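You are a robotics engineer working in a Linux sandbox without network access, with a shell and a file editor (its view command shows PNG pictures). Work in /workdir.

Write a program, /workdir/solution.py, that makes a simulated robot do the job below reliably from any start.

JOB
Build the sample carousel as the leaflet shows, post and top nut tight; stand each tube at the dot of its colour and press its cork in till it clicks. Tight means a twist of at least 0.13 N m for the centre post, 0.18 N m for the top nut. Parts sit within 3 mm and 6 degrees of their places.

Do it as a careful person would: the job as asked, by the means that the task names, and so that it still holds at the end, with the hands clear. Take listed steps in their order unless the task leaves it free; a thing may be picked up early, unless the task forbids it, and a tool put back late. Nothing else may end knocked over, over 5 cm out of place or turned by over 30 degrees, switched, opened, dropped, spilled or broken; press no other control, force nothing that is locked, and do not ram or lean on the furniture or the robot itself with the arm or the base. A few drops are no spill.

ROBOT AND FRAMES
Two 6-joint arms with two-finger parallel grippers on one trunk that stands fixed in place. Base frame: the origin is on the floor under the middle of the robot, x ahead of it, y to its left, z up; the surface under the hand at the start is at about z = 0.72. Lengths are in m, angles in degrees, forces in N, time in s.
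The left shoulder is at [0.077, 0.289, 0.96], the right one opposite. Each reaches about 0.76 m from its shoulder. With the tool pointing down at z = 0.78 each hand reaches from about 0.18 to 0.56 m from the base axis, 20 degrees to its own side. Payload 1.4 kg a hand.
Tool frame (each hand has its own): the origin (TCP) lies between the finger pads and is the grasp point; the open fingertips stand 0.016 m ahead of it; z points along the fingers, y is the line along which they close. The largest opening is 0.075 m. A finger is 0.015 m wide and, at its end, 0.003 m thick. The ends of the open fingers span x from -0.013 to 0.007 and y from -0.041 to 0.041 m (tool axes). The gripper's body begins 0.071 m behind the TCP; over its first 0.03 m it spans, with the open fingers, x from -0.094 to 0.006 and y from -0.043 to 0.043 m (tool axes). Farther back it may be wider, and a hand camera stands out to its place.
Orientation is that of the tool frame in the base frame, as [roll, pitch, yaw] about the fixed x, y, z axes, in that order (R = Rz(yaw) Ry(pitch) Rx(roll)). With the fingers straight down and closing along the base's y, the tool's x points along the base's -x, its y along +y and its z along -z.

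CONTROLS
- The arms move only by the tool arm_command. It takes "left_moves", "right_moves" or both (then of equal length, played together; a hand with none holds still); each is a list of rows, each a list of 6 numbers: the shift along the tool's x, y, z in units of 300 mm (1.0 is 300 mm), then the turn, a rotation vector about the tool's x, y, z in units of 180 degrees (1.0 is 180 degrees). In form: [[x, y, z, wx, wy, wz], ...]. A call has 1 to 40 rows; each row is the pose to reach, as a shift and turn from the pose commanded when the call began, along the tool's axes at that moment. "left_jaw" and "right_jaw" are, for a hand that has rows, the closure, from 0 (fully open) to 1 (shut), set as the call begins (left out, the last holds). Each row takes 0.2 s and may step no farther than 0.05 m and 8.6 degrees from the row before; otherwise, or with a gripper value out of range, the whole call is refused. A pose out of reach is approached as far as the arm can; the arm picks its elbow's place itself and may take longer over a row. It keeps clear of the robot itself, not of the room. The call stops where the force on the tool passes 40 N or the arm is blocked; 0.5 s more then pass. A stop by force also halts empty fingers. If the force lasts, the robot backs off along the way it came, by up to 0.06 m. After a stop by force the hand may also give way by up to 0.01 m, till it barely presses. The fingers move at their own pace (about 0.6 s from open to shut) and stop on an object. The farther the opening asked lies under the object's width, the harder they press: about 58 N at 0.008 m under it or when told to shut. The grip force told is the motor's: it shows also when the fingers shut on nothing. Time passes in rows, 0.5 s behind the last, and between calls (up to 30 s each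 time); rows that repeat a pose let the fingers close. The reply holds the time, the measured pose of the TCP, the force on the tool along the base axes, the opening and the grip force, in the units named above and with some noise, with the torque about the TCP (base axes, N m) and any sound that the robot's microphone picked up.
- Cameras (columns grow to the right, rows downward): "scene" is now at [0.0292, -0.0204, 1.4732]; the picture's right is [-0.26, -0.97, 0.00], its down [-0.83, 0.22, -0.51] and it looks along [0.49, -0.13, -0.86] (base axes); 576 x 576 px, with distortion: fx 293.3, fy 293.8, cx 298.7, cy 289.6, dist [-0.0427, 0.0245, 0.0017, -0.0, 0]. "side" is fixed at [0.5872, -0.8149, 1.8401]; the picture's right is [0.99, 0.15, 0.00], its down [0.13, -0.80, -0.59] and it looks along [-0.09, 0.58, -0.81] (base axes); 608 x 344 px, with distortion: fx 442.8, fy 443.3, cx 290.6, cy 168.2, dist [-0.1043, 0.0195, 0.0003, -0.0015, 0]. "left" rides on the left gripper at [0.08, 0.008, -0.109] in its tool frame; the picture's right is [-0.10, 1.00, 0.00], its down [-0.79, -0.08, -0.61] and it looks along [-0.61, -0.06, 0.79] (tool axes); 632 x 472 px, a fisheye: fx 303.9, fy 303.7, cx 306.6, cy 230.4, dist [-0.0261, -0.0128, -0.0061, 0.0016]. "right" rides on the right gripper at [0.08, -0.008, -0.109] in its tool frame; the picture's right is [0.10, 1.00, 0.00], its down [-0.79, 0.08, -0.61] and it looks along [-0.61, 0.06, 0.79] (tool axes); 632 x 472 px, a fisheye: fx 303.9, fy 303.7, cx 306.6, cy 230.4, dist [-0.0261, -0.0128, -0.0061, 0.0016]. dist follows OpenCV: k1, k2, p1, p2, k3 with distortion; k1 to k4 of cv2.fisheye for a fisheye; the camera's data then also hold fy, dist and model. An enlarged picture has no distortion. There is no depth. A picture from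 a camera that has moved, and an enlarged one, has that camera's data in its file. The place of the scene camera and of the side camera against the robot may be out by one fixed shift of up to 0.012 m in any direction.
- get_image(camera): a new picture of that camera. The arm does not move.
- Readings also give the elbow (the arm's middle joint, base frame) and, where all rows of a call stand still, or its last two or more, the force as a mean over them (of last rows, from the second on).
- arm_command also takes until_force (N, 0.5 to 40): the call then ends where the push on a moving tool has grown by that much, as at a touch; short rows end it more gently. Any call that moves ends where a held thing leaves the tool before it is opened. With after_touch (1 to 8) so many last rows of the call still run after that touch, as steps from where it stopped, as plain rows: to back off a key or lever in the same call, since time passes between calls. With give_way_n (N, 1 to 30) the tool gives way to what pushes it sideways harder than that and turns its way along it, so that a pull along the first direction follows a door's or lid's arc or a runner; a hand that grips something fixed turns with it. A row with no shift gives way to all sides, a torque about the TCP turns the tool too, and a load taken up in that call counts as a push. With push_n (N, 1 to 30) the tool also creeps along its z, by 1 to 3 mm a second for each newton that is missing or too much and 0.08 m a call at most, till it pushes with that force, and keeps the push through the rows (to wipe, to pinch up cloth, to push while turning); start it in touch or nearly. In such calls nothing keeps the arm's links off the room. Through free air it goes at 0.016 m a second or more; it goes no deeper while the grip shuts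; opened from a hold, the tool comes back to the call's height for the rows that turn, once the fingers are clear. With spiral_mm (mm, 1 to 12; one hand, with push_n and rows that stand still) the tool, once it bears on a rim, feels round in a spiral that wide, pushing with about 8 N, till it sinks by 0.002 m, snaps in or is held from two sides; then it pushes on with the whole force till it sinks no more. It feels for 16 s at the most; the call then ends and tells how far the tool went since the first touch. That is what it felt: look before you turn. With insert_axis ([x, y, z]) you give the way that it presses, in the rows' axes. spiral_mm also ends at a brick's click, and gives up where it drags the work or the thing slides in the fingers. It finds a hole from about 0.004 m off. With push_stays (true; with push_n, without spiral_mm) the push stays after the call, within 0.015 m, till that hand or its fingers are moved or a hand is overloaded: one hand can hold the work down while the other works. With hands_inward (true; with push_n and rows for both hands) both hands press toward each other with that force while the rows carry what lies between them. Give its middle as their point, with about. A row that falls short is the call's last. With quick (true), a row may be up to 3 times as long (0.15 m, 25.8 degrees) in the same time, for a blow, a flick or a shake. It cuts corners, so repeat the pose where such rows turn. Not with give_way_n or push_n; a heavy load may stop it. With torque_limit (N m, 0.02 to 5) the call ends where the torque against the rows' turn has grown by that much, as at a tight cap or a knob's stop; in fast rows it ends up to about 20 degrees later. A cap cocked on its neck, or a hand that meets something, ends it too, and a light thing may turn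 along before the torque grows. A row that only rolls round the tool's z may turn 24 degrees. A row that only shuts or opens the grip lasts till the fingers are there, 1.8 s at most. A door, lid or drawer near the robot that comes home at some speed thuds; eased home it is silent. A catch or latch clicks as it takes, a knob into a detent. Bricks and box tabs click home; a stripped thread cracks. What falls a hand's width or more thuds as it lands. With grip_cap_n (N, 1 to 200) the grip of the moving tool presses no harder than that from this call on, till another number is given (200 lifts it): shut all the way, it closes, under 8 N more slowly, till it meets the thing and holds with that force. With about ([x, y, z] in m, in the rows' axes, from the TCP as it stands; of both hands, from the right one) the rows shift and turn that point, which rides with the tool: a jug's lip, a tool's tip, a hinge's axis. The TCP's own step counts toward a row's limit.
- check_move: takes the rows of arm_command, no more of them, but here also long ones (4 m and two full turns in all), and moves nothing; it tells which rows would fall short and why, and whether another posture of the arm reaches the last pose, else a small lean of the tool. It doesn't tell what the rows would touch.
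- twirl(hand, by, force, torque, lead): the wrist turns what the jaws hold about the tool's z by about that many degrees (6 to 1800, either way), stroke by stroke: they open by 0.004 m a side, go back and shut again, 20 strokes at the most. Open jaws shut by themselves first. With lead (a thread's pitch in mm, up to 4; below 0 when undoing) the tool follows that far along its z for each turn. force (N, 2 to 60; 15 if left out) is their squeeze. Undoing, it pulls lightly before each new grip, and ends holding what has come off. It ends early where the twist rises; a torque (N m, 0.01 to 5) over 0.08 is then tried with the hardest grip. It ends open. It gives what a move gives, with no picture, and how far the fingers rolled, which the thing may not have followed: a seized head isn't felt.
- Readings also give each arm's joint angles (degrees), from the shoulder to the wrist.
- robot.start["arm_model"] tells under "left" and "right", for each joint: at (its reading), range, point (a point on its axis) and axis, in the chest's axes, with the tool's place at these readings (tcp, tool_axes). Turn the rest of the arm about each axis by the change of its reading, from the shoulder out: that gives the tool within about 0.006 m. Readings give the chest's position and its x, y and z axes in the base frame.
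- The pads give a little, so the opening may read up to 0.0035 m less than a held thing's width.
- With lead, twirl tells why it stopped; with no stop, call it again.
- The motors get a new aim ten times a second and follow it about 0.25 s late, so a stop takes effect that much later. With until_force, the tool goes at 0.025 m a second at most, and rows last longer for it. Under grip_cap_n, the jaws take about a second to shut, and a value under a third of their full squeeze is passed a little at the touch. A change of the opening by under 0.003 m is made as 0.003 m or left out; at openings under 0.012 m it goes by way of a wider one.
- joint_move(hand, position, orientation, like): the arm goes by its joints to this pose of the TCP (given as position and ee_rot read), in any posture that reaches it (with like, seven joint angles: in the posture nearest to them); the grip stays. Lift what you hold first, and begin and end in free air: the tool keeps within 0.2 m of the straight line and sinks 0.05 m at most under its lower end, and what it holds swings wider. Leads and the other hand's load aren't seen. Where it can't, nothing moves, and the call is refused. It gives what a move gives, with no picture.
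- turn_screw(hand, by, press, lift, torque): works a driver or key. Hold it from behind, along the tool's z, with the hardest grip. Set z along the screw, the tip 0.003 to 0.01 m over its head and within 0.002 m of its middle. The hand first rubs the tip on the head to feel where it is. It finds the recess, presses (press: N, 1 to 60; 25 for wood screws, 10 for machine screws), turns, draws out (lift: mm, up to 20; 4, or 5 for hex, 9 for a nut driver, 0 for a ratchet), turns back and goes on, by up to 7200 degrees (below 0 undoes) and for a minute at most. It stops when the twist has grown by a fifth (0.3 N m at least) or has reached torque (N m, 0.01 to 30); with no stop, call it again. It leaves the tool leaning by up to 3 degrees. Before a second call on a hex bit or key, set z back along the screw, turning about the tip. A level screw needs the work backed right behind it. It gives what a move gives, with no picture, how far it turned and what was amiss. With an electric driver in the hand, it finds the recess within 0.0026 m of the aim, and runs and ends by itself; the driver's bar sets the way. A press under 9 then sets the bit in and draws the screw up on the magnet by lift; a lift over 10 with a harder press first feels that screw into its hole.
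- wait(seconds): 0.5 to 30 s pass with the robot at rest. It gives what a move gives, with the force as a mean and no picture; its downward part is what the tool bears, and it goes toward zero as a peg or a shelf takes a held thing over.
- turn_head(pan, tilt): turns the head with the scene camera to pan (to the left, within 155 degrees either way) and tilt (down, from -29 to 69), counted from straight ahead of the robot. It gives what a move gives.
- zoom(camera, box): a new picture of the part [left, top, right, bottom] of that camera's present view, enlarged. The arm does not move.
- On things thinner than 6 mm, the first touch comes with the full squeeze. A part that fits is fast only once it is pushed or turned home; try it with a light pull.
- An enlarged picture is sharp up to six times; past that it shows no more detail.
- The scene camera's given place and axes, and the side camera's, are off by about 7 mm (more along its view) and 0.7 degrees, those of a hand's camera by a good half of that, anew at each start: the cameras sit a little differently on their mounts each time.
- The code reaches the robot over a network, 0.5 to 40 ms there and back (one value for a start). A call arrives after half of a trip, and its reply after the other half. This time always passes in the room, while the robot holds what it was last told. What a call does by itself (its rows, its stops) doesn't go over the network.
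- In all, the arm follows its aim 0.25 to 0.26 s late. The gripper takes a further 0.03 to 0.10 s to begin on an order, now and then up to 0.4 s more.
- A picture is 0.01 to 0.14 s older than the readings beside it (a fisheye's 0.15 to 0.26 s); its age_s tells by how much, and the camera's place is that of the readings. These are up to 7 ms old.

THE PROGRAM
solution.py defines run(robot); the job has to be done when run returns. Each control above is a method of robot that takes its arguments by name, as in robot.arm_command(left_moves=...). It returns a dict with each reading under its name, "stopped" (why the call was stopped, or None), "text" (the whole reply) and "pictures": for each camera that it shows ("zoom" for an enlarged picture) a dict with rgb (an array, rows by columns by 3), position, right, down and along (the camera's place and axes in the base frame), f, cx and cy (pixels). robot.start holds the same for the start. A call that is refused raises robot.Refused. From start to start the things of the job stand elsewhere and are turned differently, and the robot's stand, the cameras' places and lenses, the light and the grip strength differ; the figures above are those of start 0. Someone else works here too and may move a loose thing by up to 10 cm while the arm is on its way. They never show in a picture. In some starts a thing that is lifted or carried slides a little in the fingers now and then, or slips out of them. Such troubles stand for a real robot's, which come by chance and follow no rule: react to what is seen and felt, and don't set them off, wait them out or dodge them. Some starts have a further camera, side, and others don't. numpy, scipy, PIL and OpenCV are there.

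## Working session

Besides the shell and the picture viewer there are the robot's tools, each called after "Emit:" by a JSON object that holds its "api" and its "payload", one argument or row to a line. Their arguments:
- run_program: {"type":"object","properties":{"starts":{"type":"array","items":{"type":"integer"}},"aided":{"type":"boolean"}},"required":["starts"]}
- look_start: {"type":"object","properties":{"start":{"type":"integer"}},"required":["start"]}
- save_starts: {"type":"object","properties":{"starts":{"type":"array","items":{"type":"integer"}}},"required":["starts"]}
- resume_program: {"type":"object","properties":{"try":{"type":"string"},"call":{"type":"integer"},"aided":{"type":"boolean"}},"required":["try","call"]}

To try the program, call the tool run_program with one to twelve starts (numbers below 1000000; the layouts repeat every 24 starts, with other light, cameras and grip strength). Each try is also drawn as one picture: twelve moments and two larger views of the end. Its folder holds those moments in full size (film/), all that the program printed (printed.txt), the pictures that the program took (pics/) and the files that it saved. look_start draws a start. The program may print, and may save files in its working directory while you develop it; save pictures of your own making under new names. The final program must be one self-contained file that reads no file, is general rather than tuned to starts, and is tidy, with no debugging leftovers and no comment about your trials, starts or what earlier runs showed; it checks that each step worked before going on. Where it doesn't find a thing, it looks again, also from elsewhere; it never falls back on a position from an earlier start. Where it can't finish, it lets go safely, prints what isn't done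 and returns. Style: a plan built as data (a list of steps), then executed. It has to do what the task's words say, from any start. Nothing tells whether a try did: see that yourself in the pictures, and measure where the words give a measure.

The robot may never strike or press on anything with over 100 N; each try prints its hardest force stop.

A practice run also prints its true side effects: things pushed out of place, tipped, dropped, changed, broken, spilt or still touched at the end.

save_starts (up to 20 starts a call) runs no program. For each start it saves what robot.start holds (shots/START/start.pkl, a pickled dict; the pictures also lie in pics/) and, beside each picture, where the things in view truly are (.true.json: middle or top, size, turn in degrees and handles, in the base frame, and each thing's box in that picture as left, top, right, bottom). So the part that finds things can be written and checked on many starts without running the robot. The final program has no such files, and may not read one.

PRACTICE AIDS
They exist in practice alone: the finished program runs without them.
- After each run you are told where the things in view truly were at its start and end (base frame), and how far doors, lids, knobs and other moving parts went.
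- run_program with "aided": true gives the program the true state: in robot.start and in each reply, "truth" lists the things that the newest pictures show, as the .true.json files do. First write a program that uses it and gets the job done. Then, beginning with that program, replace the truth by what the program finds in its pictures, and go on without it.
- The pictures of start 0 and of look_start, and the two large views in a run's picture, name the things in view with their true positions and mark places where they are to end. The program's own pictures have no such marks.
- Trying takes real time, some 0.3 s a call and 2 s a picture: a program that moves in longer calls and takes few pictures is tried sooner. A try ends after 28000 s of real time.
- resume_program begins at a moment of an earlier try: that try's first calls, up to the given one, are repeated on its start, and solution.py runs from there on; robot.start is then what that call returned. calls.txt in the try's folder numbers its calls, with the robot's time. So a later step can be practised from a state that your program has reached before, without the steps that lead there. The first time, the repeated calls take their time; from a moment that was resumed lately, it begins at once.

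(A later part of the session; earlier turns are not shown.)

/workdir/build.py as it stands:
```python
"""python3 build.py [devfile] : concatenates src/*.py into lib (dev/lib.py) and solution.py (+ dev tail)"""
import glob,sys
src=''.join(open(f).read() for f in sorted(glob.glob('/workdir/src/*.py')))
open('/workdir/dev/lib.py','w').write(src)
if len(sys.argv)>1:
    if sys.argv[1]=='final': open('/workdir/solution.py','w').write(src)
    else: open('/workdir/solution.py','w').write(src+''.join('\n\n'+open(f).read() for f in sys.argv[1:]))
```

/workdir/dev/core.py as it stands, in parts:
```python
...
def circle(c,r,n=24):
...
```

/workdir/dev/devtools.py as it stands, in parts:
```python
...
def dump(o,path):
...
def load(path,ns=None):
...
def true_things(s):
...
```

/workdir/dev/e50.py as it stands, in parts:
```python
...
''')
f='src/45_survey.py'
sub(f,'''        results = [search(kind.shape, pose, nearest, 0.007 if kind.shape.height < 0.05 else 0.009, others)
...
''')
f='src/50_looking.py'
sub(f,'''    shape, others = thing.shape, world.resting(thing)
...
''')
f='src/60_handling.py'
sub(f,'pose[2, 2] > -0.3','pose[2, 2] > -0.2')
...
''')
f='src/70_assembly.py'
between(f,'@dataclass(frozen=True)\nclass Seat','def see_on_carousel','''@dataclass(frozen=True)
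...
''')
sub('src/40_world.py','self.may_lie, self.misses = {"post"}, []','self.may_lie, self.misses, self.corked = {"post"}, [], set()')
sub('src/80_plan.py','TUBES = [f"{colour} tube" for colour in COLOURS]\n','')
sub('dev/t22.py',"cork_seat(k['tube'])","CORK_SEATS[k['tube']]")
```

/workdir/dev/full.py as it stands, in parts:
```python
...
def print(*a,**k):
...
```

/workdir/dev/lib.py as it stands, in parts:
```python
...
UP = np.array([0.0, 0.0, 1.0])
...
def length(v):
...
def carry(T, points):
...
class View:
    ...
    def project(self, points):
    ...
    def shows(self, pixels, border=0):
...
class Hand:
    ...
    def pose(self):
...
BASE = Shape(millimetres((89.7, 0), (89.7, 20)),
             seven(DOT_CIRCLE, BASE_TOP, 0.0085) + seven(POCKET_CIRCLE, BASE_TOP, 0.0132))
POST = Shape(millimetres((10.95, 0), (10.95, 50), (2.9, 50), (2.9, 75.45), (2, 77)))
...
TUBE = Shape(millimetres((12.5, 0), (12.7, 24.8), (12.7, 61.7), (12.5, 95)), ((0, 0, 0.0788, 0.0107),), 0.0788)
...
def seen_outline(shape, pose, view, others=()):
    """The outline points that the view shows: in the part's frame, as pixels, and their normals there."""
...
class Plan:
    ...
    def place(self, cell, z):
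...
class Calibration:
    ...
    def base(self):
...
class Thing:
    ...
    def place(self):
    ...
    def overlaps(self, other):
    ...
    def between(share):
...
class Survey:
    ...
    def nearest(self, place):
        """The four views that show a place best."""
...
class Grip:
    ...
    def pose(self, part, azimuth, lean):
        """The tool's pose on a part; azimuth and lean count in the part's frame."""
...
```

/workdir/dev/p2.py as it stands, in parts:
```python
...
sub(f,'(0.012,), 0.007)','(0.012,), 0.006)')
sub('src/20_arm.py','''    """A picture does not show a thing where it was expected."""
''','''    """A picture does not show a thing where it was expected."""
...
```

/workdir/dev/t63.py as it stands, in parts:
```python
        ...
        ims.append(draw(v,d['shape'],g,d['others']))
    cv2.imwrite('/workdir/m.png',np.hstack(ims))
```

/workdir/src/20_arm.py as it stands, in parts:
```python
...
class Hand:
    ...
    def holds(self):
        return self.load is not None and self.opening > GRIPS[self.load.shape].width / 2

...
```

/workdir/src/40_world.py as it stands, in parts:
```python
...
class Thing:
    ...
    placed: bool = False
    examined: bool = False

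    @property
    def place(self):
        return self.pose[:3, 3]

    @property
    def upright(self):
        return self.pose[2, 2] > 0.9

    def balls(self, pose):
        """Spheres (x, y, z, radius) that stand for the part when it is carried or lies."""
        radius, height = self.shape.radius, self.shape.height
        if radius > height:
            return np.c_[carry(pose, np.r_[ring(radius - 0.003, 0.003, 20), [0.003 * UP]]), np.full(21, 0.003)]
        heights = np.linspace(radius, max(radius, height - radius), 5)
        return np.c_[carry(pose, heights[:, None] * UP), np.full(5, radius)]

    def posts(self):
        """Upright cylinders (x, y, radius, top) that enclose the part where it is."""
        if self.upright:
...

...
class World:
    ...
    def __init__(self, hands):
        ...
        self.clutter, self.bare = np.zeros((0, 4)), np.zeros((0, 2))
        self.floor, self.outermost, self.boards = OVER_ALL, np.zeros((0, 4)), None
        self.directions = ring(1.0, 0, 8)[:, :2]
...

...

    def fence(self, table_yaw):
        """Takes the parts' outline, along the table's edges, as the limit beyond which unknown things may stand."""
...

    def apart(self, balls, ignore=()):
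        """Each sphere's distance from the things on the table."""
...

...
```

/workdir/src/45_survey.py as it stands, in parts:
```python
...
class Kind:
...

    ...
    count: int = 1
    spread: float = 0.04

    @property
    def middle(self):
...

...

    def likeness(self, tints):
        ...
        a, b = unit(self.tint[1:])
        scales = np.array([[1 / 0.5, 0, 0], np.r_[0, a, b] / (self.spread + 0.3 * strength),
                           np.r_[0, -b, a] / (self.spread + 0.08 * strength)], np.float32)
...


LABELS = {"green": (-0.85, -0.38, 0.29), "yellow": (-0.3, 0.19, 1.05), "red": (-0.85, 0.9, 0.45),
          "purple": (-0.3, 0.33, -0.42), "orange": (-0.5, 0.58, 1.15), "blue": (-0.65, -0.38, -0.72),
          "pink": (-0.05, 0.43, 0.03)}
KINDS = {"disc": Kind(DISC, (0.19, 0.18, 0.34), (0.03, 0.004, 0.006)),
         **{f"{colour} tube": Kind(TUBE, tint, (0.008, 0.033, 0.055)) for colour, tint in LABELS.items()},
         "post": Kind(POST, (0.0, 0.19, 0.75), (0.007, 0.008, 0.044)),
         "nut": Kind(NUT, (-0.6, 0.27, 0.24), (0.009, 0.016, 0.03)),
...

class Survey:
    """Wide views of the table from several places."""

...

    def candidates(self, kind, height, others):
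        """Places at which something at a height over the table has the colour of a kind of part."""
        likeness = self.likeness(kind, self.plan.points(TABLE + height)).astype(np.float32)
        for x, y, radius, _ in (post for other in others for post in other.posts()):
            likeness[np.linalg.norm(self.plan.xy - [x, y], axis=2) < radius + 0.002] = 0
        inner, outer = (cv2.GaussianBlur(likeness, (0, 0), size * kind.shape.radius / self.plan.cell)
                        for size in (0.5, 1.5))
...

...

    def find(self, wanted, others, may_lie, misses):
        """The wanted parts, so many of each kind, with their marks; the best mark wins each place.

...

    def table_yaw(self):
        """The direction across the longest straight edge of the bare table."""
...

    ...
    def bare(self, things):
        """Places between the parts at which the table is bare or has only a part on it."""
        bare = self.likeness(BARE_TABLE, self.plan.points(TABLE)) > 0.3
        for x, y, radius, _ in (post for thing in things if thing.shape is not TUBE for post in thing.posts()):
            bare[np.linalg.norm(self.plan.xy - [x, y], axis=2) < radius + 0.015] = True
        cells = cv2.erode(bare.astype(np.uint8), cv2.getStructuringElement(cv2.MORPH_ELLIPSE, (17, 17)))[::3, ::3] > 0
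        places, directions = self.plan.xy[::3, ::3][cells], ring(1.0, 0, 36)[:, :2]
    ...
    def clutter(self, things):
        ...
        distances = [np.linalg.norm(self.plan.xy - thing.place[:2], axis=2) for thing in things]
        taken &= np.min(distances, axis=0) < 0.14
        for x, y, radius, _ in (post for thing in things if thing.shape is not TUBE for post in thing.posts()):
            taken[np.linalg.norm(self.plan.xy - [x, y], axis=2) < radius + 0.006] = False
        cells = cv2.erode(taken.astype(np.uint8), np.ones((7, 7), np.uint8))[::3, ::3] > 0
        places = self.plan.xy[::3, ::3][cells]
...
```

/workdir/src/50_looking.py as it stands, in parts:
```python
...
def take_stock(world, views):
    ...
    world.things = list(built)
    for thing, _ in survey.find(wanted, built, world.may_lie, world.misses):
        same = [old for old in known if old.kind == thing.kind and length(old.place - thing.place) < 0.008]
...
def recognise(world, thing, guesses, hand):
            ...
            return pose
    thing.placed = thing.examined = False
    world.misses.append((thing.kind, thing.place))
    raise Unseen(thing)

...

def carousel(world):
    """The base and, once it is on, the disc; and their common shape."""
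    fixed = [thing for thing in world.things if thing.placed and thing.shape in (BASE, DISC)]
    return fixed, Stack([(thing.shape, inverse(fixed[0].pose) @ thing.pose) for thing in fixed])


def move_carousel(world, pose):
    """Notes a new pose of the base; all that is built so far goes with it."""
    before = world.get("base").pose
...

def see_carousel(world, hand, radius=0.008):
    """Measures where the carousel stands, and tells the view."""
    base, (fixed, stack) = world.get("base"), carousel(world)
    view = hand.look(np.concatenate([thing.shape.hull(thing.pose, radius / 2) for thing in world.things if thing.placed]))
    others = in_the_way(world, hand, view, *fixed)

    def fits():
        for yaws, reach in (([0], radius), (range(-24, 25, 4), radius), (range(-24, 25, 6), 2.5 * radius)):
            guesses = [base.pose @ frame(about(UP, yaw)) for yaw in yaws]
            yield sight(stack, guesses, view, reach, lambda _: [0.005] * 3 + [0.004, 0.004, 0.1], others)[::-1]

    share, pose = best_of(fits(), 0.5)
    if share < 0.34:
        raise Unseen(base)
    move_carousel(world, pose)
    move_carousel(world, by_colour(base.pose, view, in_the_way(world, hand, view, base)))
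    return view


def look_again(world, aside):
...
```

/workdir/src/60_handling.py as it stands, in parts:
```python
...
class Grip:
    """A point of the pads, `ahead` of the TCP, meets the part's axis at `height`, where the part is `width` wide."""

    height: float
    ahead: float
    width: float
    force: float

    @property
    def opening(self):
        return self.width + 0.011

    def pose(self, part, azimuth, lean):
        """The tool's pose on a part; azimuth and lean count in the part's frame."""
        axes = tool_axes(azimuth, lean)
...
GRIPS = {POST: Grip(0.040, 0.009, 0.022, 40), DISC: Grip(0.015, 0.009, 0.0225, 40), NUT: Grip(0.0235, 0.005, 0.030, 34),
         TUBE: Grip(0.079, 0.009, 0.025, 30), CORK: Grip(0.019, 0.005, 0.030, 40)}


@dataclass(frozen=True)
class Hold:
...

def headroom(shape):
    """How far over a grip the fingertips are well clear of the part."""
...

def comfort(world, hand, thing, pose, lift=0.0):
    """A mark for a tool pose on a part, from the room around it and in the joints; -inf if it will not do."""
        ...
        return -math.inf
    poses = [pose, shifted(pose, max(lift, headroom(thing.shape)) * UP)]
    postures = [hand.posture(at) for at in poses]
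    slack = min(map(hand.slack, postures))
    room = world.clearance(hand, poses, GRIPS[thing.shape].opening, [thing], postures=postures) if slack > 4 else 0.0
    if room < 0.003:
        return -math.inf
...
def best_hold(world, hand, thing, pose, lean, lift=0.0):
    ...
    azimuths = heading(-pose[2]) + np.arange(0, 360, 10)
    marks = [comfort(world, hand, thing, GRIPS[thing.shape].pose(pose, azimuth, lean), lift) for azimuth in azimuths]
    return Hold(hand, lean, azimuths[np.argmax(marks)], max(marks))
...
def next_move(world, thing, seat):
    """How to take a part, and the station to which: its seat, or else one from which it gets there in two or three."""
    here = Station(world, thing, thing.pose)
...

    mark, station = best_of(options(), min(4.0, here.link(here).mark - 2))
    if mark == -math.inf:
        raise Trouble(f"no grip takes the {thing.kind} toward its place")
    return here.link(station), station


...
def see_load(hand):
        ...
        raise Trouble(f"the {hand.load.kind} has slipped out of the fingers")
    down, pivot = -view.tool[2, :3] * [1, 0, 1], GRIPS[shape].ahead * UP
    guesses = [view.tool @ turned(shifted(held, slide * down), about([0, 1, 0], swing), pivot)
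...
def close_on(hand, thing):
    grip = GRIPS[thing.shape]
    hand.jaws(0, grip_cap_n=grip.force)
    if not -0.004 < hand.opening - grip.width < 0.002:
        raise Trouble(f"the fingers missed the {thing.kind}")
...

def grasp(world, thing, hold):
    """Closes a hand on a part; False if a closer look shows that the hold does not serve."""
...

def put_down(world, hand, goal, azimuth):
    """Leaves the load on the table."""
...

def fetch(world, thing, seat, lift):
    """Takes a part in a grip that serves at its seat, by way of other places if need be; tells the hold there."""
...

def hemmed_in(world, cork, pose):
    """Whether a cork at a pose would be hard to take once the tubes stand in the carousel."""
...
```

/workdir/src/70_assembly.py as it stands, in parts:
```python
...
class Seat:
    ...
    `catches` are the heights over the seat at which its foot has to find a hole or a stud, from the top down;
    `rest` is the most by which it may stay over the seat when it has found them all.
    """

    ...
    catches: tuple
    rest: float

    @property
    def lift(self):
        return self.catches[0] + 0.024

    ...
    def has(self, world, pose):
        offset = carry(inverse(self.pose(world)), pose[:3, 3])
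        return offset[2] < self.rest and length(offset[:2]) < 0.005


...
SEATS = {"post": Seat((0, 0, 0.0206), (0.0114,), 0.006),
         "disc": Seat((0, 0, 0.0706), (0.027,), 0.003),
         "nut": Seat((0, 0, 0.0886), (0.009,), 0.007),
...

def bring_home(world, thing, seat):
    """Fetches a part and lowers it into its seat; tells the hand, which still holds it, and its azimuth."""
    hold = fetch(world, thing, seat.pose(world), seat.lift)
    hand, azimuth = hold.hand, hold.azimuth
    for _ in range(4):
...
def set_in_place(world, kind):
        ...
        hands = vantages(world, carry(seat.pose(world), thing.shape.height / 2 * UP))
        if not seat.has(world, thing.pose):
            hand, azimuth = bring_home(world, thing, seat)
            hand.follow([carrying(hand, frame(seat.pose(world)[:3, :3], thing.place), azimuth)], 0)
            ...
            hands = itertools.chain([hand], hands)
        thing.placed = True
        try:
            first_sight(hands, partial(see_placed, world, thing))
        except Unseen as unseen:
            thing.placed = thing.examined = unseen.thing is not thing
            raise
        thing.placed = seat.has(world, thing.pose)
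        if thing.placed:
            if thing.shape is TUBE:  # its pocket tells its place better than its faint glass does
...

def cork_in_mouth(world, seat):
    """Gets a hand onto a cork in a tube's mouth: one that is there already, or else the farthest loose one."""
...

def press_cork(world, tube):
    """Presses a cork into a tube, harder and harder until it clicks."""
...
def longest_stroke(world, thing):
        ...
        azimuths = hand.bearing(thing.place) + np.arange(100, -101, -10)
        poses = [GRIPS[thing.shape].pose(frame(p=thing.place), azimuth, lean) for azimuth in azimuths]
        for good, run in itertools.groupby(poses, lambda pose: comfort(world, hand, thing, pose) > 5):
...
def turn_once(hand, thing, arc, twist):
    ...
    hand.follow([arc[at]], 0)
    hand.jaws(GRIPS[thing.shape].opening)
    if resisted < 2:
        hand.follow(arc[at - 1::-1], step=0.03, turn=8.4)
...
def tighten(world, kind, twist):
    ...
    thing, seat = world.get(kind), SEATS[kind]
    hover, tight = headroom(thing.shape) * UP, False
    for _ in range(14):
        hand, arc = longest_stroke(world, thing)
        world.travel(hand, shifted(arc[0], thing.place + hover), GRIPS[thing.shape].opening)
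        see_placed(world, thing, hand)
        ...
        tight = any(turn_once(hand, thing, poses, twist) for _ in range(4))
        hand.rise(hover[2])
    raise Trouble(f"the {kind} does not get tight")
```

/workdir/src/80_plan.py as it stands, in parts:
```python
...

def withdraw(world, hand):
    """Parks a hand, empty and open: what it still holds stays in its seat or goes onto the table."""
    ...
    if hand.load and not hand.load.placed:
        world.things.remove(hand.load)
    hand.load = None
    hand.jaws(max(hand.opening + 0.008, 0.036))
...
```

```bash
cd /workdir; python3 - <<'EOF'
import sys; sys.path.insert(0,'dev'); from ed import *
f='src/45_survey.py'
between(f,'LABELS = {','KINDS = {','''LABELS = {"green": (-0.7, -0.3, 0.28), "yellow": (-0.35, 0.2, 1.07), "red": (-0.9, 0.85, 0.48),
          "purple": (-0.35, 0.3, -0.39), "orange": (-0.5, 0.55, 1.0), "blue": (-0.55, -0.35, -0.66),
          "pink": (-0.2, 0.45, 0.04)}
''')
sub(f,'''    spread: float = 0.04
''','''    spread: float = 0.04
    shading: float = 0.5
''')
sub(f,'[[1 / 0.5, 0, 0]','[[1 / self.shading, 0, 0]')
sub(f,'''Kind(TUBE, tint, (0.008, 0.033, 0.055))''','''Kind(TUBE, tint, (0.008, 0.033, 0.055), shading=0.75)''')
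sub(f,'Kind(POST, (0.0, 0.19, 0.75)','Kind(POST, (-0.1, 0.2, 0.75)')
EOF
python3 build.py; cd dev; cat > t71.py <<'EOF'
"""true and best false marks in all saved first surveys"""
from t63 import *
D=sum((pickle.load(open(f'/tmp/tints{i}.pkl','rb')) for i in (0,1)),[])
out=[]
for r in sorted({x[0] for x in D})[int(sys.argv[1])::2]:
    f=sorted(glob.glob('/workdir/runs/'+r+'/sv/*.pkl'))[0]; d=load(f,globals()); S=Survey(d['views'],d['base']); base=Thing('base',BASE,d['base'],True)
    T=[Thing(x[1],KINDS[x[1]].shape,x[3]) for x in D if x[0]==r]; old={x[1]:x[2] for x in D if x[0]==r}
    line=[]
    for k in TUBES+['post']:
        t=[t for t in T if t.kind==k][0]; O=S.options(k,k=='post' or 'L' in sys.argv,[base])
        mid=lambda t:carry(t.pose,KINDS[k].middle*UP)
        good=max([m for m,o in O if length(mid(o)-mid(t))<.012 and o.upright==t.upright],default=0)
        rival=max([m for m,o in O if length(mid(o)-mid(t))>=.012 or o.upright!=t.upright],default=0)
        free=max([m for m,o in O if not any(o.overlaps(x) for x in T+[base]) and length(mid(o)-mid(t))>.06],default=0)
        out.append((r,k,old[k],good,rival,free)); 
pickle.dump(out,open(f'/tmp/marks{sys.argv[1]}.pkl','wb'))
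EOF
cat > t72.py <<'EOF'
import pickle,numpy as np
np.set_printoptions(precision=2,suppress=True,linewidth=160)
D=sum((pickle.load(open(f'/tmp/marks{i}.pkl','rb')) for i in (0,1)),[])
for k in dict.fromkeys(x[1] for x in D):
    A=np.array([x[2:] for x in D if x[1]==k]); print('%-12s'%k,'old',np.percentile(A[:,0],[0,10,50]),'new',np.percentile(A[:,1],[0,10,50]),'rival/true',np.sort(A[:,2]/(A[:,1]+1e-6))[-3:],'free',np.sort(A[:,3])[-4:])
EOF
time (python3 t71.py 0 L & python3 t71.py 1 L; wait); python3 t72.py
```

```text
Still running in the background as job /tmp/bash_jobs.1000/bde7c164cc43 (pid 13916).
```

```bash
cat /tmp/bash_jobs.1000/bde7c164cc43/stdout /tmp/bash_jobs.1000/bde7c164cc43/stderr
```

```text
green tube   old [0.07 0.14 0.18] new [0.09 0.15 0.18] rival/true [0.49 0.52 0.56] free [0.06 0.06 0.06 0.07]
yellow tube  old [0.12 0.2  0.3 ] new [0.15 0.22 0.32] rival/true [0.68 0.71 0.75] free [0.12 0.13 0.13 0.14]
red tube     old [0.16 0.19 0.24] new [0.18 0.2  0.27] rival/true [0.54 0.55 0.64] free [0.09 0.09 0.1  0.1 ]
purple tube  old [0.13 0.2  0.34] new [0.15 0.21 0.36] rival/true [0.52 0.66 0.66] free [0.07 0.08 0.09 0.09]
orange tube  old [0.18 0.29 0.39] new [0.2 0.3 0.4] rival/true [0.55 0.69 0.89] free [0.16 0.16 0.18 0.2 ]
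blue tube    old [0.13 0.27 0.31] new [0.17 0.28 0.32] rival/true [0.38 0.4  0.43] free [0.08 0.08 0.08 0.09]
pink tube    old [0.21 0.28 0.34] new [0.24 0.3  0.37] rival/true [0.42 0.42 0.43] free [0.1  0.11 0.11 0.12]
post         old [0.17 0.26 0.38] new [0.   0.23 0.4 ] rival/true [     0.82      1.9  166018.75] free [0.14 0.16 0.17 0.22]

real	21m55.322s
user	42m40.049s
sys	0m4.459s
```

```bash
cd /workdir/dev; python3 - <<'EOF'
import pickle,numpy as np
D=sum((pickle.load(open(f'/tmp/marks{i}.pkl','rb')) for i in (0,1)),[])
for x in D:
    if x[4]>.7*x[3]: print(x[:2],np.round(x[2:],2))
EOF
cat > t73.py <<'EOF'
from t63 import *
D=sum((pickle.load(open(f'/tmp/tints{i}.pkl','rb')) for i in (0,1)),[])
k=sys.argv[1].replace('_',' ')
for r in sys.argv[2:]:
    f=sorted(glob.glob('/workdir/runs/'+r+'/sv/*.pkl'))[0]; d=load(f,globals()); S=Survey(d['views'],d['base']); base=Thing('base',BASE,d['base'],True)
    t=[x for x in D if x[0]==r and x[1]==k][0]; mid=lambda P:carry(P,KINDS[k].middle*UP)
    print(r,'old',mid(t[3]),t[3][:3,2].round(2),'base',base.place,[(x['centre'],x['yaw']) for x in true_things(int(r.split('t')[-1])) if 'post' in x['name']])
    for m,o in sorted(S.options(k,True,[base]),key=lambda x:-x[0])[:5]: print('   %.2f'%m,mid(o.pose),o.pose[:3,2].round(2))
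EOF
```

```text
('029_start92', 'post') [0.35 0.   0.17 0.09]
('029_start94', 'post') [0.38 0.18 0.15 0.  ]
('030_start106', 'yellow tube') [0.18 0.22 0.16 0.14]
('029_start85', 'post') [0.17 0.18 0.34 0.04]
('030_start101', 'orange tube') [0.18 0.2  0.18 0.18]
('030_start105', 'yellow tube') [0.12 0.15 0.12 0.09]
```

```bash
cd /workdir/dev; python3 t73.py post 029_start92 029_start94 029_start85; grep -h -m3 "found\|POST_recog" ../runs/029_start{92,94,85}/dev.log | cut -c1-330; grep -h "found" ../runs/0{28,29,30}_*/dev.log | grep -o "pos [0-9]*" | sort -k2 -n | uniq -c | tr '\n' ' '
```

```text
029_start92 old [ 0.3837 -0.1786  0.7311] [-0.43  0.9   0.01] base [ 0.5237 -0.0131  0.72  ] [([0.371, -0.174, 0.731], 112.0)]
   0.17 [ 0.3724 -0.1591  0.7328] [ 0.49 -0.87  0.  ]
   0.11 [0.4178 0.2277 0.746 ] [-0.   -0.01  1.  ]
   0.09 [ 0.7132 -0.4196  0.7311] [ 0.49 -0.87  0.01]
   0.06 [ 0.6812 -0.4303  0.7493] [ 0.   -0.01  1.  ]
   0.06 [ 0.4697 -0.1675  0.7328] [ 0.12  0.99 -0.  ]
029_start94 old [ 0.5051 -0.2232  0.7309] [-0.79  0.61 -0.  ] base [ 0.5149 -0.0732  0.72  ] [([0.511, -0.193, 0.731], 144.0)]
   0.18 [ 0.5139 -0.2286  0.731 ] [ 0.83 -0.56  0.  ]
   0.15 [0.5338 0.2068 0.7327] [ 0.11 -0.99  0.  ]
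   0.09 [ 0.5007 -0.2189  0.746 ] [-0.  0.  1.]
   0.09 [0.4366 0.1827 0.731 ] [0.52 0.85 0.  ]
   0.08 [0.4088 0.1061 0.731 ] [ 0.66 -0.75  0.  ]
029_start85 old [ 0.5207 -0.1737  0.731 ] [0.3  0.96 0.  ] base [ 0.531  -0.0351  0.72  ] [([0.512, -0.179, 0.731], -180.0)]
   0.34 [ 0.5202 -0.1499  0.731 ] [-0.06  1.    0.  ]
   0.18 [ 0.5199 -0.1734  0.7309] [ 0.3   0.95 -0.  ]
   0.10 [0.4428 0.2577 0.746 ] [ 0.01 -0.    1.  ]
   0.08 [0.4432 0.2688 0.7317] [ 0.51  0.86 -0.  ]
   0.07 [ 0.4511 -0.3233  0.731 ] [ 0.92 -0.39  0.  ]
  found cor 66 [347 -71], cor 66 [446 123], cor 65 [380 151], cor 63 [373  -3], cor 63 [375  95], cor 61 [ 464 -157], cor 60 [ 382 -262], dis 46 [ 519 -335], nut 44 [ 522 -207], ora 36 [539 344], pos 34 [ 395 -202] lying, yel 33 [411 228], pin 32 [459 174], blu 31 [565 119], red 30 [564 220], pur 23 [446 337], gre 20 [566 170]
  [90] fit POST_recog 0.64 at [ 392.7 -202.4  731.4] moved [-0.4  2.2  0.7  2.9  0.   0. ]
  [95] fit POST_recog 0.58 at [ 390.3 -202.1  730.9] moved [ 0.1  2.1  1.2  0.6  0.1 -0. ]
  found cor 67 [380   6], cor 67 [424 177], cor 67 [ 376 -177], cor 66 [402 110], cor 65 [376 -85], dis 65 [ 506 -375], cor 64 [ 386 -291], cor 62 [ 316 -176], nut 54 [ 426 -226], ora 40 [561 298], pos 38 [ 526 -239] lying, pur 36 [391 310], pin 32 [482  89], blu 29 [535  58], red 27 [547 159], yel 24 [489 140], gre 17 [541 108]
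  [90] fit POST_recog 0.67 at [ 523.3 -240.4  730.3] moved [0.6 2.5 1.1 1.2 0.  0. ]
  [93] fit POST_recog 0.74 at [ 521.6 -239.1  729.7] moved [ 1.3  0.   2.2 -0.1  0.1  0. ]
  found dis 69 [ 547 -294], cor 68 [332 128], cor 66 [ 364 -194], cor 66 [344 -47], cor 65 [396 -57], cor 65 [ 436 -319], cor 64 [363  14], cor 63 [391  88], nut 47 [ 393 -113], pin 44 [439 147], blu 36 [543  87], pur 35 [515 349], yel 34 [435 257], ora 33 [582 318], red 26 [563 225], gre 23 [563 174], pos 17 [ 513 -199] lying
  [90] fit POST_recog -0.04 at [ 505.4 -197.9  730.9] moved [ 0.   7.5 -1.6  0.2  0.   0. ]
  [91] fit POST_recog 0.56 at [ 520.5 -176.6  730.4] moved [  0.6  -0.7  23.2 -18.9   0.1   0. ]
      1 pos 15       1 pos 17       1 pos 18       1 pos 20       1 pos 23       2 pos 25       2 pos 26       3 pos 28       2 pos 29       3 pos 30       1 pos 32       1 pos 34       3 pos 35       1 pos 36       2 pos 37       4 pos 38       2 pos 39       1 pos 40       1 pos 41       2 pos 42       1 pos 43       2 pos 44       1 pos 45       1 pos 47       1 pos 48       2 pos 51       1 pos 52       1 pos 57 
```

```bash
cd /workdir/dev; python3 - <<'EOF'
import pickle,numpy as np
D=sum((pickle.load(open(f'/tmp/marks{i}.pkl','rb')) for i in (0,1)),[])
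print([(x[0][4:],x[1][:3],round(x[5],2)) for x in sorted(D,key=lambda x:-x[5])[:24]])
EOF
cat > t74.py <<'EOF'
from t63 import *
D=sum((pickle.load(open(f'/tmp/tints{i}.pkl','rb')) for i in (0,1)),[]); M=sum((pickle.load(open(f'/tmp/marks{i}.pkl','rb')) for i in (0,1)),[])
ims=[]
for r,k,*_ in sorted(M,key=lambda x:-x[5])[:14]:
    f=sorted(glob.glob('/workdir/runs/'+r+'/sv/*.pkl'))[0]; d=load(f,globals()); S=Survey(d['views'],d['base']); base=Thing('base',BASE,d['base'],True)
    T=[Thing(x[1],KINDS[x[1]].shape,x[3]) for x in D if x[0]==r]
    m,o=max([(m,o) for m,o in S.options(k,True,[base]) if not any(o.overlaps(x) for x in T+[base])],key=lambda x:x[0])
    v=S.nearest(o.place)[0]; c=v.project(carry(o.pose,.04*UP)); A=np.float32([[2.5,0,110-2.5*c[0]],[0,2.5,130-2.5*c[1]]]); im=cv2.warpAffine(v.rgb[...,::-1].copy(),A,(220,260),flags=cv2.INTER_CUBIC)
    for u in seen_outline(o.shape,o.pose,v)[1][::3]: cv2.circle(im,tuple((A@np.r_[u,1]).round().astype(int).tolist()),1,(0,255,0),-1)
    cv2.putText(im,'%s %s %.2f'%(r[9:],k[:3],m),(2,14),0,.5,(0,0,255),2); ims.append(im); print(r,k,'%.2f'%m,o.place.round(2),o.upright,sum(v.shows(v.project(o.place),20) for v in S.views))
cv2.imwrite('/workdir/m.png',np.vstack([np.hstack(ims[:7]),np.hstack(ims[7:])]))
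EOF
python3 t74.py
```

```text
[('start106', 'pos', np.float64(0.22)), ('start91', 'ora', np.float64(0.2)), ('start101', 'ora', np.float64(0.18)), ('start82', 'pos', np.float64(0.17)), ('start87', 'pos', np.float64(0.16)), ('start96', 'ora', np.float64(0.16)), ('start90', 'ora', np.float64(0.16)), ('start105', 'ora', np.float64(0.16)), ('start97', 'ora', np.float64(0.15)), ('start90', 'pos', np.float64(0.14)), ('start82', 'ora', np.float64(0.14)), ('start106', 'yel', np.float64(0.14)), ('start104', 'ora', np.float64(0.14)), ('start98', 'ora', np.float64(0.13)), ('start94', 'yel', np.float64(0.13)), ('start76', 'pos', np.float64(0.13)), ('start88', 'yel', np.float64(0.13)), ('start80', 'pin', np.float64(0.12)), ('start98', 'pos', np.float64(0.12)), ('start79', 'ora', np.float64(0.12)), ('start72', 'ora', np.float64(0.12)), ('start79', 'pos', np.float64(0.12)), ('start88', 'pos', np.float64(0.12)), ('start75', 'ora', np.float64(0.12))]
030_start106 post 0.22 [ 0.68 -0.44  0.73] False 6
029_start91 orange tube 0.20 [0.61 0.1  0.73] False 7
030_start101 orange tube 0.18 [ 0.18 -0.55  0.73] False 2
028_start82 post 0.17 [ 0.71 -0.48  0.73] False 8
029_start87 post 0.16 [ 0.68 -0.44  0.72] True 8
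030_start96 orange tube 0.16 [ 0.16 -0.55  0.72] True 1
029_start90 orange tube 0.16 [ 0.18 -0.6   0.72] True 0
030_start105 orange tube 0.16 [0.27 0.62 0.73] False 2
030_start97 orange tube 0.15 [0.57 0.13 0.73] False 9
029_start90 post 0.14 [0.69 0.11 0.73] False 8
028_start82 orange tube 0.14 [ 0.67 -0.44  0.72] True 8
030_start106 yellow tube 0.14 [ 0.67 -0.42  0.73] False 6
030_start104 orange tube 0.14 [0.7  0.09 0.73] False 8
030_start98 orange tube 0.13 [ 0.66 -0.44  0.72] True 9
```

View /workdir/m.png

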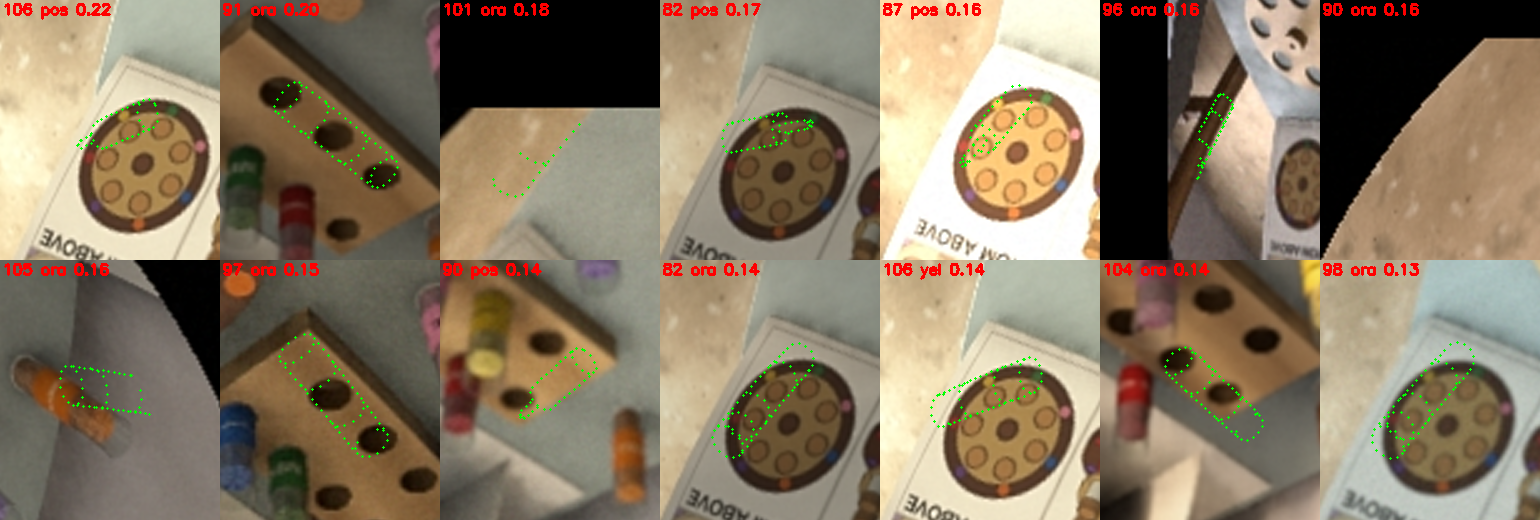

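```bash
cd /workdir
python3 - <<'EOF'
import sys; sys.path.insert(0,'dev'); from ed import *
f='src/20_arm.py'
sub(f,'self.opening > GRIPS[self.load.shape].width / 2','self.opening > self.load.grip.width / 2')

f='src/40_world.py'
sub(f,'''    examined: bool = False

    @property
    def place(self):
        return self.pose[:3, 3]
''','''    examined: bool = False
    spare_grip: "Grip" = None

    @property
    def place(self):
        return self.pose[:3, 3]

    @property
    def middle(self):
        return carry(self.pose, self.shape.height / 2 * UP)

    @property
    def grip(self):
        return self.spare_grip or GRIPS[self.shape]

    @property
    def headroom(self):
        """How far over the grip the fingertips are well clear of the part."""
        return self.shape.height - self.grip.height + 0.03
''')
sub(f,'self.floor, self.outermost, self.boards = OVER_ALL, np.zeros((0, 4)), None','self.floor, self.first_extent, self.boards = OVER_ALL, None, None')
between(f,'    def fence(self, table_yaw):','    def apart(','''    def miss(self, thing):
        """Notes that a part is not where it was thought to be, or cannot be taken there."""
        thing.placed = thing.examined = False
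        self.misses.append((thing.kind, thing.middle))

    def trust(self, thing):
        """How likely a part is at a place: less so where it has been missed before, or far from where the parts began."""
        misses = sum(kind == thing.kind and length(place - thing.middle) < 0.025 for kind, place in self.misses)
        astray = (self.directions @ thing.middle[:2] - self.first_extent).max() if self.boards else 0.0
        return 0.5 ** (misses + max(0.0, astray) / 0.1)

    def outline(self):
        """How far the parts reach in each direction."""
        posts = np.array([post for thing in self.things for post in thing.posts()])
        return (posts[:, :2] @ self.directions.T + posts[:, 2:3]).max(0) + [0, 0.04] * 4

    def fence(self, table_yaw):
        """Takes the parts' outline, along the table's edges, as the limit beyond which unknown things may stand."""
        if self.boards is None:
            self.directions = (ring(1.0, 0, 8) @ about(UP, table_yaw).T)[:, :2]
            self.first_extent = self.outline()
            base = self.directions @ self.get("base").place[:2]
            behind = np.argmin(self.first_extent - base)
            self.boards = self.directions[behind], base[behind] + BOARDS_BEHIND
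        self.extent, self.floor = np.maximum(self.first_extent, self.outline()), TABLE

''')

f='src/45_survey.py'
between(f,'    def find(self, wanted','    def table_yaw','''    def find(self, wanted, others, may_lie, trust):
        """The wanted parts, so many of each kind, with their marks; the best mark, times trust, wins each place."""
        options = [option for name in wanted if wanted[name] for option in self.options(name, name in may_lie, others)]
        found, taken = [], list(others)
        for mark, thing in sorted(options, key=lambda option: -option[0] * trust(option[1])):
            if sum(other.kind == thing.kind for other, _ in found) < wanted[thing.kind]:
                if mark > 0.04 and not any(map(thing.overlaps, taken)):
                    found.append((thing, mark))
                    taken.append(thing)
        return found

''')
sub(f,'''        for x, y, radius, _ in (post for other in others for post in other.posts()):
            likeness[np.linalg.norm(self.plan.xy - [x, y], axis=2) < radius + 0.002] = 0
''','''        likeness[self.under(others, 0.002)] = 0
''')
sub(f,'''    def candidates(self''','''    def under(self, things, margin):
        """Which cells of the plan lie under the things."""
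        cells = np.zeros(self.plan.xy.shape[:2], bool)
        for x, y, radius, _ in (post for thing in things for post in thing.posts()):
            cells |= np.linalg.norm(self.plan.xy - [x, y], axis=2) < radius + margin
        return cells

    def candidates(self''')
sub(f,'''        bare = self.likeness(BARE_TABLE, self.plan.points(TABLE)) > 0.3
        for x, y, radius, _ in (post for thing in things if thing.shape is not TUBE for post in thing.posts()):
            bare[np.linalg.norm(self.plan.xy - [x, y], axis=2) < radius + 0.015] = True
''','''        bare = (self.likeness(BARE_TABLE, self.plan.points(TABLE)) > 0.3) | self.under(not_racked(things), 0.015)
''')
sub(f,'''        taken &= np.min(distances, axis=0) < 0.14
        for x, y, radius, _ in (post for thing in things if thing.shape is not TUBE for post in thing.posts()):
            taken[np.linalg.norm(self.plan.xy - [x, y], axis=2) < radius + 0.006] = False
''','''        taken &= (np.min(distances, axis=0) < 0.14) & ~self.under(not_racked(things), 0.006)
''')
sub(f,'''class Survey:''','''def not_racked(things):
    """The things that cannot be standing in the rack."""
    return [thing for thing in things if thing.shape is not TUBE or not thing.upright]


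class Survey:''')

f='src/50_looking.py'
sub(f,'world.may_lie, world.misses)','world.may_lie, world.trust)')
sub(f,'''    thing.placed = thing.examined = False
    world.misses.append((thing.kind, thing.place))
''','''    world.miss(thing)
''')
sub(f,'''def carousel(world):
    """The base and, once it is on, the disc; and their common shape."""
    fixed = [thing for thing in world.things if thing.placed and thing.shape in (BASE, DISC)]
''','''def carousel(world, shapes=(BASE, DISC)):
    """The parts of these shapes that are in place, and their common shape."""
    fixed = [thing for thing in world.things if thing.placed and thing.shape in shapes]
''')
between(f,'def see_carousel(','    move_carousel(world, pose)\n','''def see_carousel(world, hand, radius=0.008):
    """Measures where the carousel stands, and tells the view."""
    base = world.get("base")
    view = hand.look(np.concatenate([thing.shape.hull(thing.pose, radius / 2) for thing in world.things if thing.placed]))

    def match(shapes, yaws, heights, reach):
        fixed, stack = carousel(world, shapes)
        guesses = [base.pose @ frame(about(UP, yaw), z * UP) for yaw in yaws for z in heights]
        others = in_the_way(world, hand, view, *fixed)
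        return sight(stack, guesses, view, reach, lambda _: [0.005] * 3 + [0.004, 0.004, 0.1], others)[::-1]

    searches = [((BASE, DISC), [0], [0], radius),
                ((BASE, DISC, NUT), (0, -2, 2), (0, -0.002, 0.002, -0.004, 0.004), radius),
                ((BASE, DISC), range(-24, 25, 4), [0], radius),
                ((BASE, DISC), range(-24, 25, 6), [0], 2.5 * radius)]
    share, pose = best_of(itertools.starmap(match, searches), 0.5)
    if share < (0.34 if gap(pose, base.pose)[1] < 6 else 0.45):
        raise Unseen(base)
''')

f='src/60_handling.py'
sub(f,'''    """A point of the pads, `ahead` of the TCP, meets the part's axis at `height`, where the part is `width` wide."""
''','''    """A point of the pads, `ahead` of the TCP, meets the part's axis at `height`, where the part is `width` wide.

    The fingers come to it with `play` between them, and need so much `room` around them.
    """
''')
sub(f,'''    force: float

    @property
    def opening(self):
        return self.width + 0.011
''','''    force: float
    play: float = 0.011
    room: float = 0.003

    @property
    def opening(self):
        return self.width + self.play
''')
sub(f,'''CORK: Grip(0.019, 0.005, 0.030, 40)}
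''','''CORK: Grip(0.019, 0.005, 0.030, 40)}
SPARE_GRIPS = {POST: [{}, {"height": 0.01}, {"height": 0.07, "width": 0.006, "force": 55}],
               TUBE: [{"height": height} for height in (0.087, 0.068, 0.048, 0.028, 0.01)]}
''')
between(f,'def headroom(shape):','def comfort(','')
sub(f,'max(lift, headroom(thing.shape))','max(lift, thing.headroom)')
sub(f,'''GRIPS[thing.shape].opening, [thing], postures=postures) if slack > 4 else 0.0
    if room < 0.003:''','''thing.grip.opening, [thing], postures=postures) if slack > 4 else 0.0
    if room < thing.grip.room:''')
sub(f,'GRIPS[thing.shape].pose(pose, azimuth, lean)','thing.grip.pose(pose, azimuth, lean)')
sub(f,'''    """How to take a part, and the station to which: its seat, or else one from which it gets there in two or three."""''',
'''    """How to take a part, and to which station: its seat, else one from which it gets there in two or three, else None."""''')
sub(f,'''    mark, station = best_of(options(), min(4.0, here.link(here).mark - 2))
    if mark == -math.inf:
        raise Trouble(f"no grip takes the {thing.kind} toward its place")
    return here.link(station), station
''','''    station = best_of(options(), min(4.0, here.link(here).mark - 2))[1]
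    return station and here.link(station), station
''')
sub(f,'GRIPS[shape].ahead * UP','hand.load.grip.ahead * UP')
sub(f,'''    grip = GRIPS[thing.shape]
    hand.jaws(0, grip_cap_n=grip.force)
    if not -0.004 < hand.opening - grip.width < 0.002:''','''    hand.jaws(0, grip_cap_n=thing.grip.force)
    if not -0.004 < hand.opening - thing.grip.width < 0.002:''')
sub(f,'''    hand.jaws(GRIPS[thing.shape].opening)
    hand.rise(headroom(thing.shape))''','''    hand.jaws(thing.grip.opening)
    hand.rise(thing.headroom)''')
between(f,'def grasp(world, thing, hold):','def put_down(','''def hover(world, thing, hold):
    """Takes the open fingers over a part."""
    pose = thing.grip.pose(thing.pose, hold.azimuth, hold.lean)
    world.travel(hold.hand, shifted(pose, thing.headroom * UP), thing.grip.opening)


def grasp(world, thing, hold, seen):
    """Closes the hovering hand on a part that it has seen at a pose."""
    hand = hold.hand
    try:
        reach_down(hand, thing.grip.pose(seen, hold.azimuth, hold.lean))
        close_on(hand, thing)
    except Trouble:
        world.miss(thing)
        raise
    hand.load, hand.load_pose, hand.clicked = thing, inverse(hand.pose) @ seen, False


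def pick(world, thing, hold):
    """Takes a part and lifts it; False if a closer look shows that the hold does not serve."""
    hand = hold.hand
    hover(world, thing, hold)
    seen = recognise(world, thing, [thing.pose], hand)
    pose = thing.grip.pose(thing.pose, hold.azimuth, hold.lean)
    if gap(hand.pose, pose)[1] > 25 or comfort(world, hand, thing, pose) == -math.inf:
        return False
    grasp(world, thing, hold, seen)
    lift_clear(world, hand, 0.04)
    see_load(hand)
    return True


''')
between(f,'def fetch(world, thing, seat, lift):','def hemmed_in(','''def pull_out(world, thing):
    """Takes a lying part that is hemmed in wherever barely open fingers get at it, and puts it down in the open."""
    def options():
        for changes in () if thing.upright else SPARE_GRIPS.get(thing.shape, [{}]):
            thing.spare_grip = replace(GRIPS[thing.shape], play=0.007, room=0.0005, **changes)
            here = Station(world, thing, thing.pose, [lean for lean in LEANS if 52 <= abs(lean) <= 100])
            yield here.link(here).mark, (here.link(here), thing.spare_grip)

    best = best_of(options(), GOOD_HOLD)[1]
    if best is None:
        world.miss(thing)
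        raise Trouble(f"no grip takes the {thing.kind} toward its place")
    hold, thing.spare_grip = best
    if pick(world, thing, hold):
        set_aside(world, hold.hand)


def fetch(world, thing, seat):
    """Takes a part in a grip that serves at its seat, by way of other places if need be; tells the hold there."""
    if thing.kind in world.may_lie and not thing.examined:
        examine(world, thing)
    for _ in range(8):
        thing.spare_grip = None
        final = Station(world, thing, seat.pose(world), seat.leans, seat.lift)
        hold, station = next_move(world, thing, final)
        if station is None:
            pull_out(world, thing)
        elif station is not final:
            relay(world, thing, hold, station)
        elif pick(world, thing, hold):
            return final.hold(hold.hand, hold.lean)
    raise Trouble(f"the {thing.kind} does not get to its place")


''')

f='src/70_assembly.py'
sub(f,'''    `rest` is the most by which it may stay over the seat when it has found them all.
''','''    `rest` is the most by which it may stay over the seat when it has found them all, and
    `skew` the most degrees by which it may be turned from one of the base's seven directions.
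''')
sub(f,'''    rest: float

''','''    rest: float
    skew: float = 180
    leans: tuple = WORKING_LEANS

''')
sub(f,'''        offset = carry(inverse(self.pose(world)), pose[:3, 3])
        return offset[2] < self.rest and length(offset[:2]) < 0.005
''','''        offset = inverse(self.pose(world)) @ pose
        return (offset[2, 3] < self.rest and length(offset[:2, 3]) < 0.005
                and abs(wrap(heading(offset[:2, 0]), 360 / 7)) < self.skew)
''')
sub(f,'(0.027,), 0.003),','(0.027,), 0.003, 2, WORKING_LEANS + (-8, -16, -24)),')
sub(f,'''def bring_home(world, thing, seat):
    """Fetches a part and lowers it into its seat; tells the hand, which still holds it, and its azimuth."""
    hold = fetch(world, thing, seat.pose(world), seat.lift)
''','''def feel_for(world, thing, seat):
    """Closes a hand on a part that should be in its seat, going by the carousel; tells the hand and its azimuth."""
    station = Station(world, thing, thing.pose, seat.leans)
    hold = station.link(station)
    if hold.hand is None:
        raise Trouble(f"no grip takes the {thing.kind} in its seat")
    hover(world, thing, hold)
    see_carousel(world, hold.hand)
    thing.pose = shifted(seat.pose(world), seat.rest / 2 * UP)
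    grasp(world, thing, hold, thing.pose)
    thing.placed = True
    return hold.hand, hold.azimuth


def bring_home(world, thing, seat):
    """Gets a part into its seat; tells the hand, which still holds it, and its azimuth."""
    if seat.has(world, thing.pose):
        return feel_for(world, thing, seat)
    hold = fetch(world, thing, seat)
''')
sub(f,'''        if not seat.has(world, thing.pose):
            hand, azimuth = bring_home''','''        if not thing.placed:
            hand, azimuth = bring_home''')
sub(f,'''        thing.placed = True
        try:
            first_sight(hands, partial(see_placed, world, thing))
        except Unseen as unseen:
            thing.placed = thing.examined = unseen.thing is not thing
            raise
''','''        try:
            first_sight(hands, partial(see_placed, world, thing))
        except Unseen as unseen:
            thing.placed = unseen.thing is not thing
            raise
''')
between(f,'def cork_in_mouth(','def press_cork(','''def cork_for(world, seat):
    """The cork that is in a tube's mouth already, or else the farthest loose one."""
    corks = [thing for thing in world.things if thing.shape is CORK and seat.has(world, thing.pose)] or world.loose("cork")
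    if not corks:
        raise Trouble("no further cork is to be seen")
    return max(corks, key=lambda cork: length(cork.place - world.get("base").place))


''')
sub(f,'cork_in_mouth(world, seat)','bring_home(world, cork_for(world, seat), seat)')
sub(f,'GRIPS[thing.shape]','thing.grip',0)
sub(f,'''    hover, tight = headroom(thing.shape) * UP, False
''','''    tight = False
''')
sub(f,'thing.place + hover)','thing.place + thing.headroom * UP)')
sub(f,'hand.rise(hover[2])','hand.rise(thing.headroom)')

f='src/80_plan.py'
sub(f,'''def withdraw(world, hand):''','''def note_loss(world, thing, pose):
    """A part that has left the fingers over its seat may have fallen into it; any other has to be searched for."""
    for seat in CORK_SEATS.values() if thing.shape is CORK else [SEATS[thing.kind]]:
        if length((pose - seat.pose(world))[:2, 3]) < 0.015:
            thing.pose = seat.pose(world)
            return
    world.things.remove(thing)


def withdraw(world, hand):''')
sub(f,'''        world.things.remove(hand.load)
''','''        note_loss(world, hand.load, load_pose(hand))
''')
EOF
grep -n "GRIPS\[\|headroom(" src/*.py; python3 build.py; cd dev; python3 -c "import lib"
```

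```text
src/40_world.py:32:        return self.spare_grip or GRIPS[self.shape]
src/40_world.py:35:    def headroom(self):
src/60_handling.py:277:            thing.spare_grip = replace(GRIPS[thing.shape], play=0.007, room=0.0005, **changes)
```

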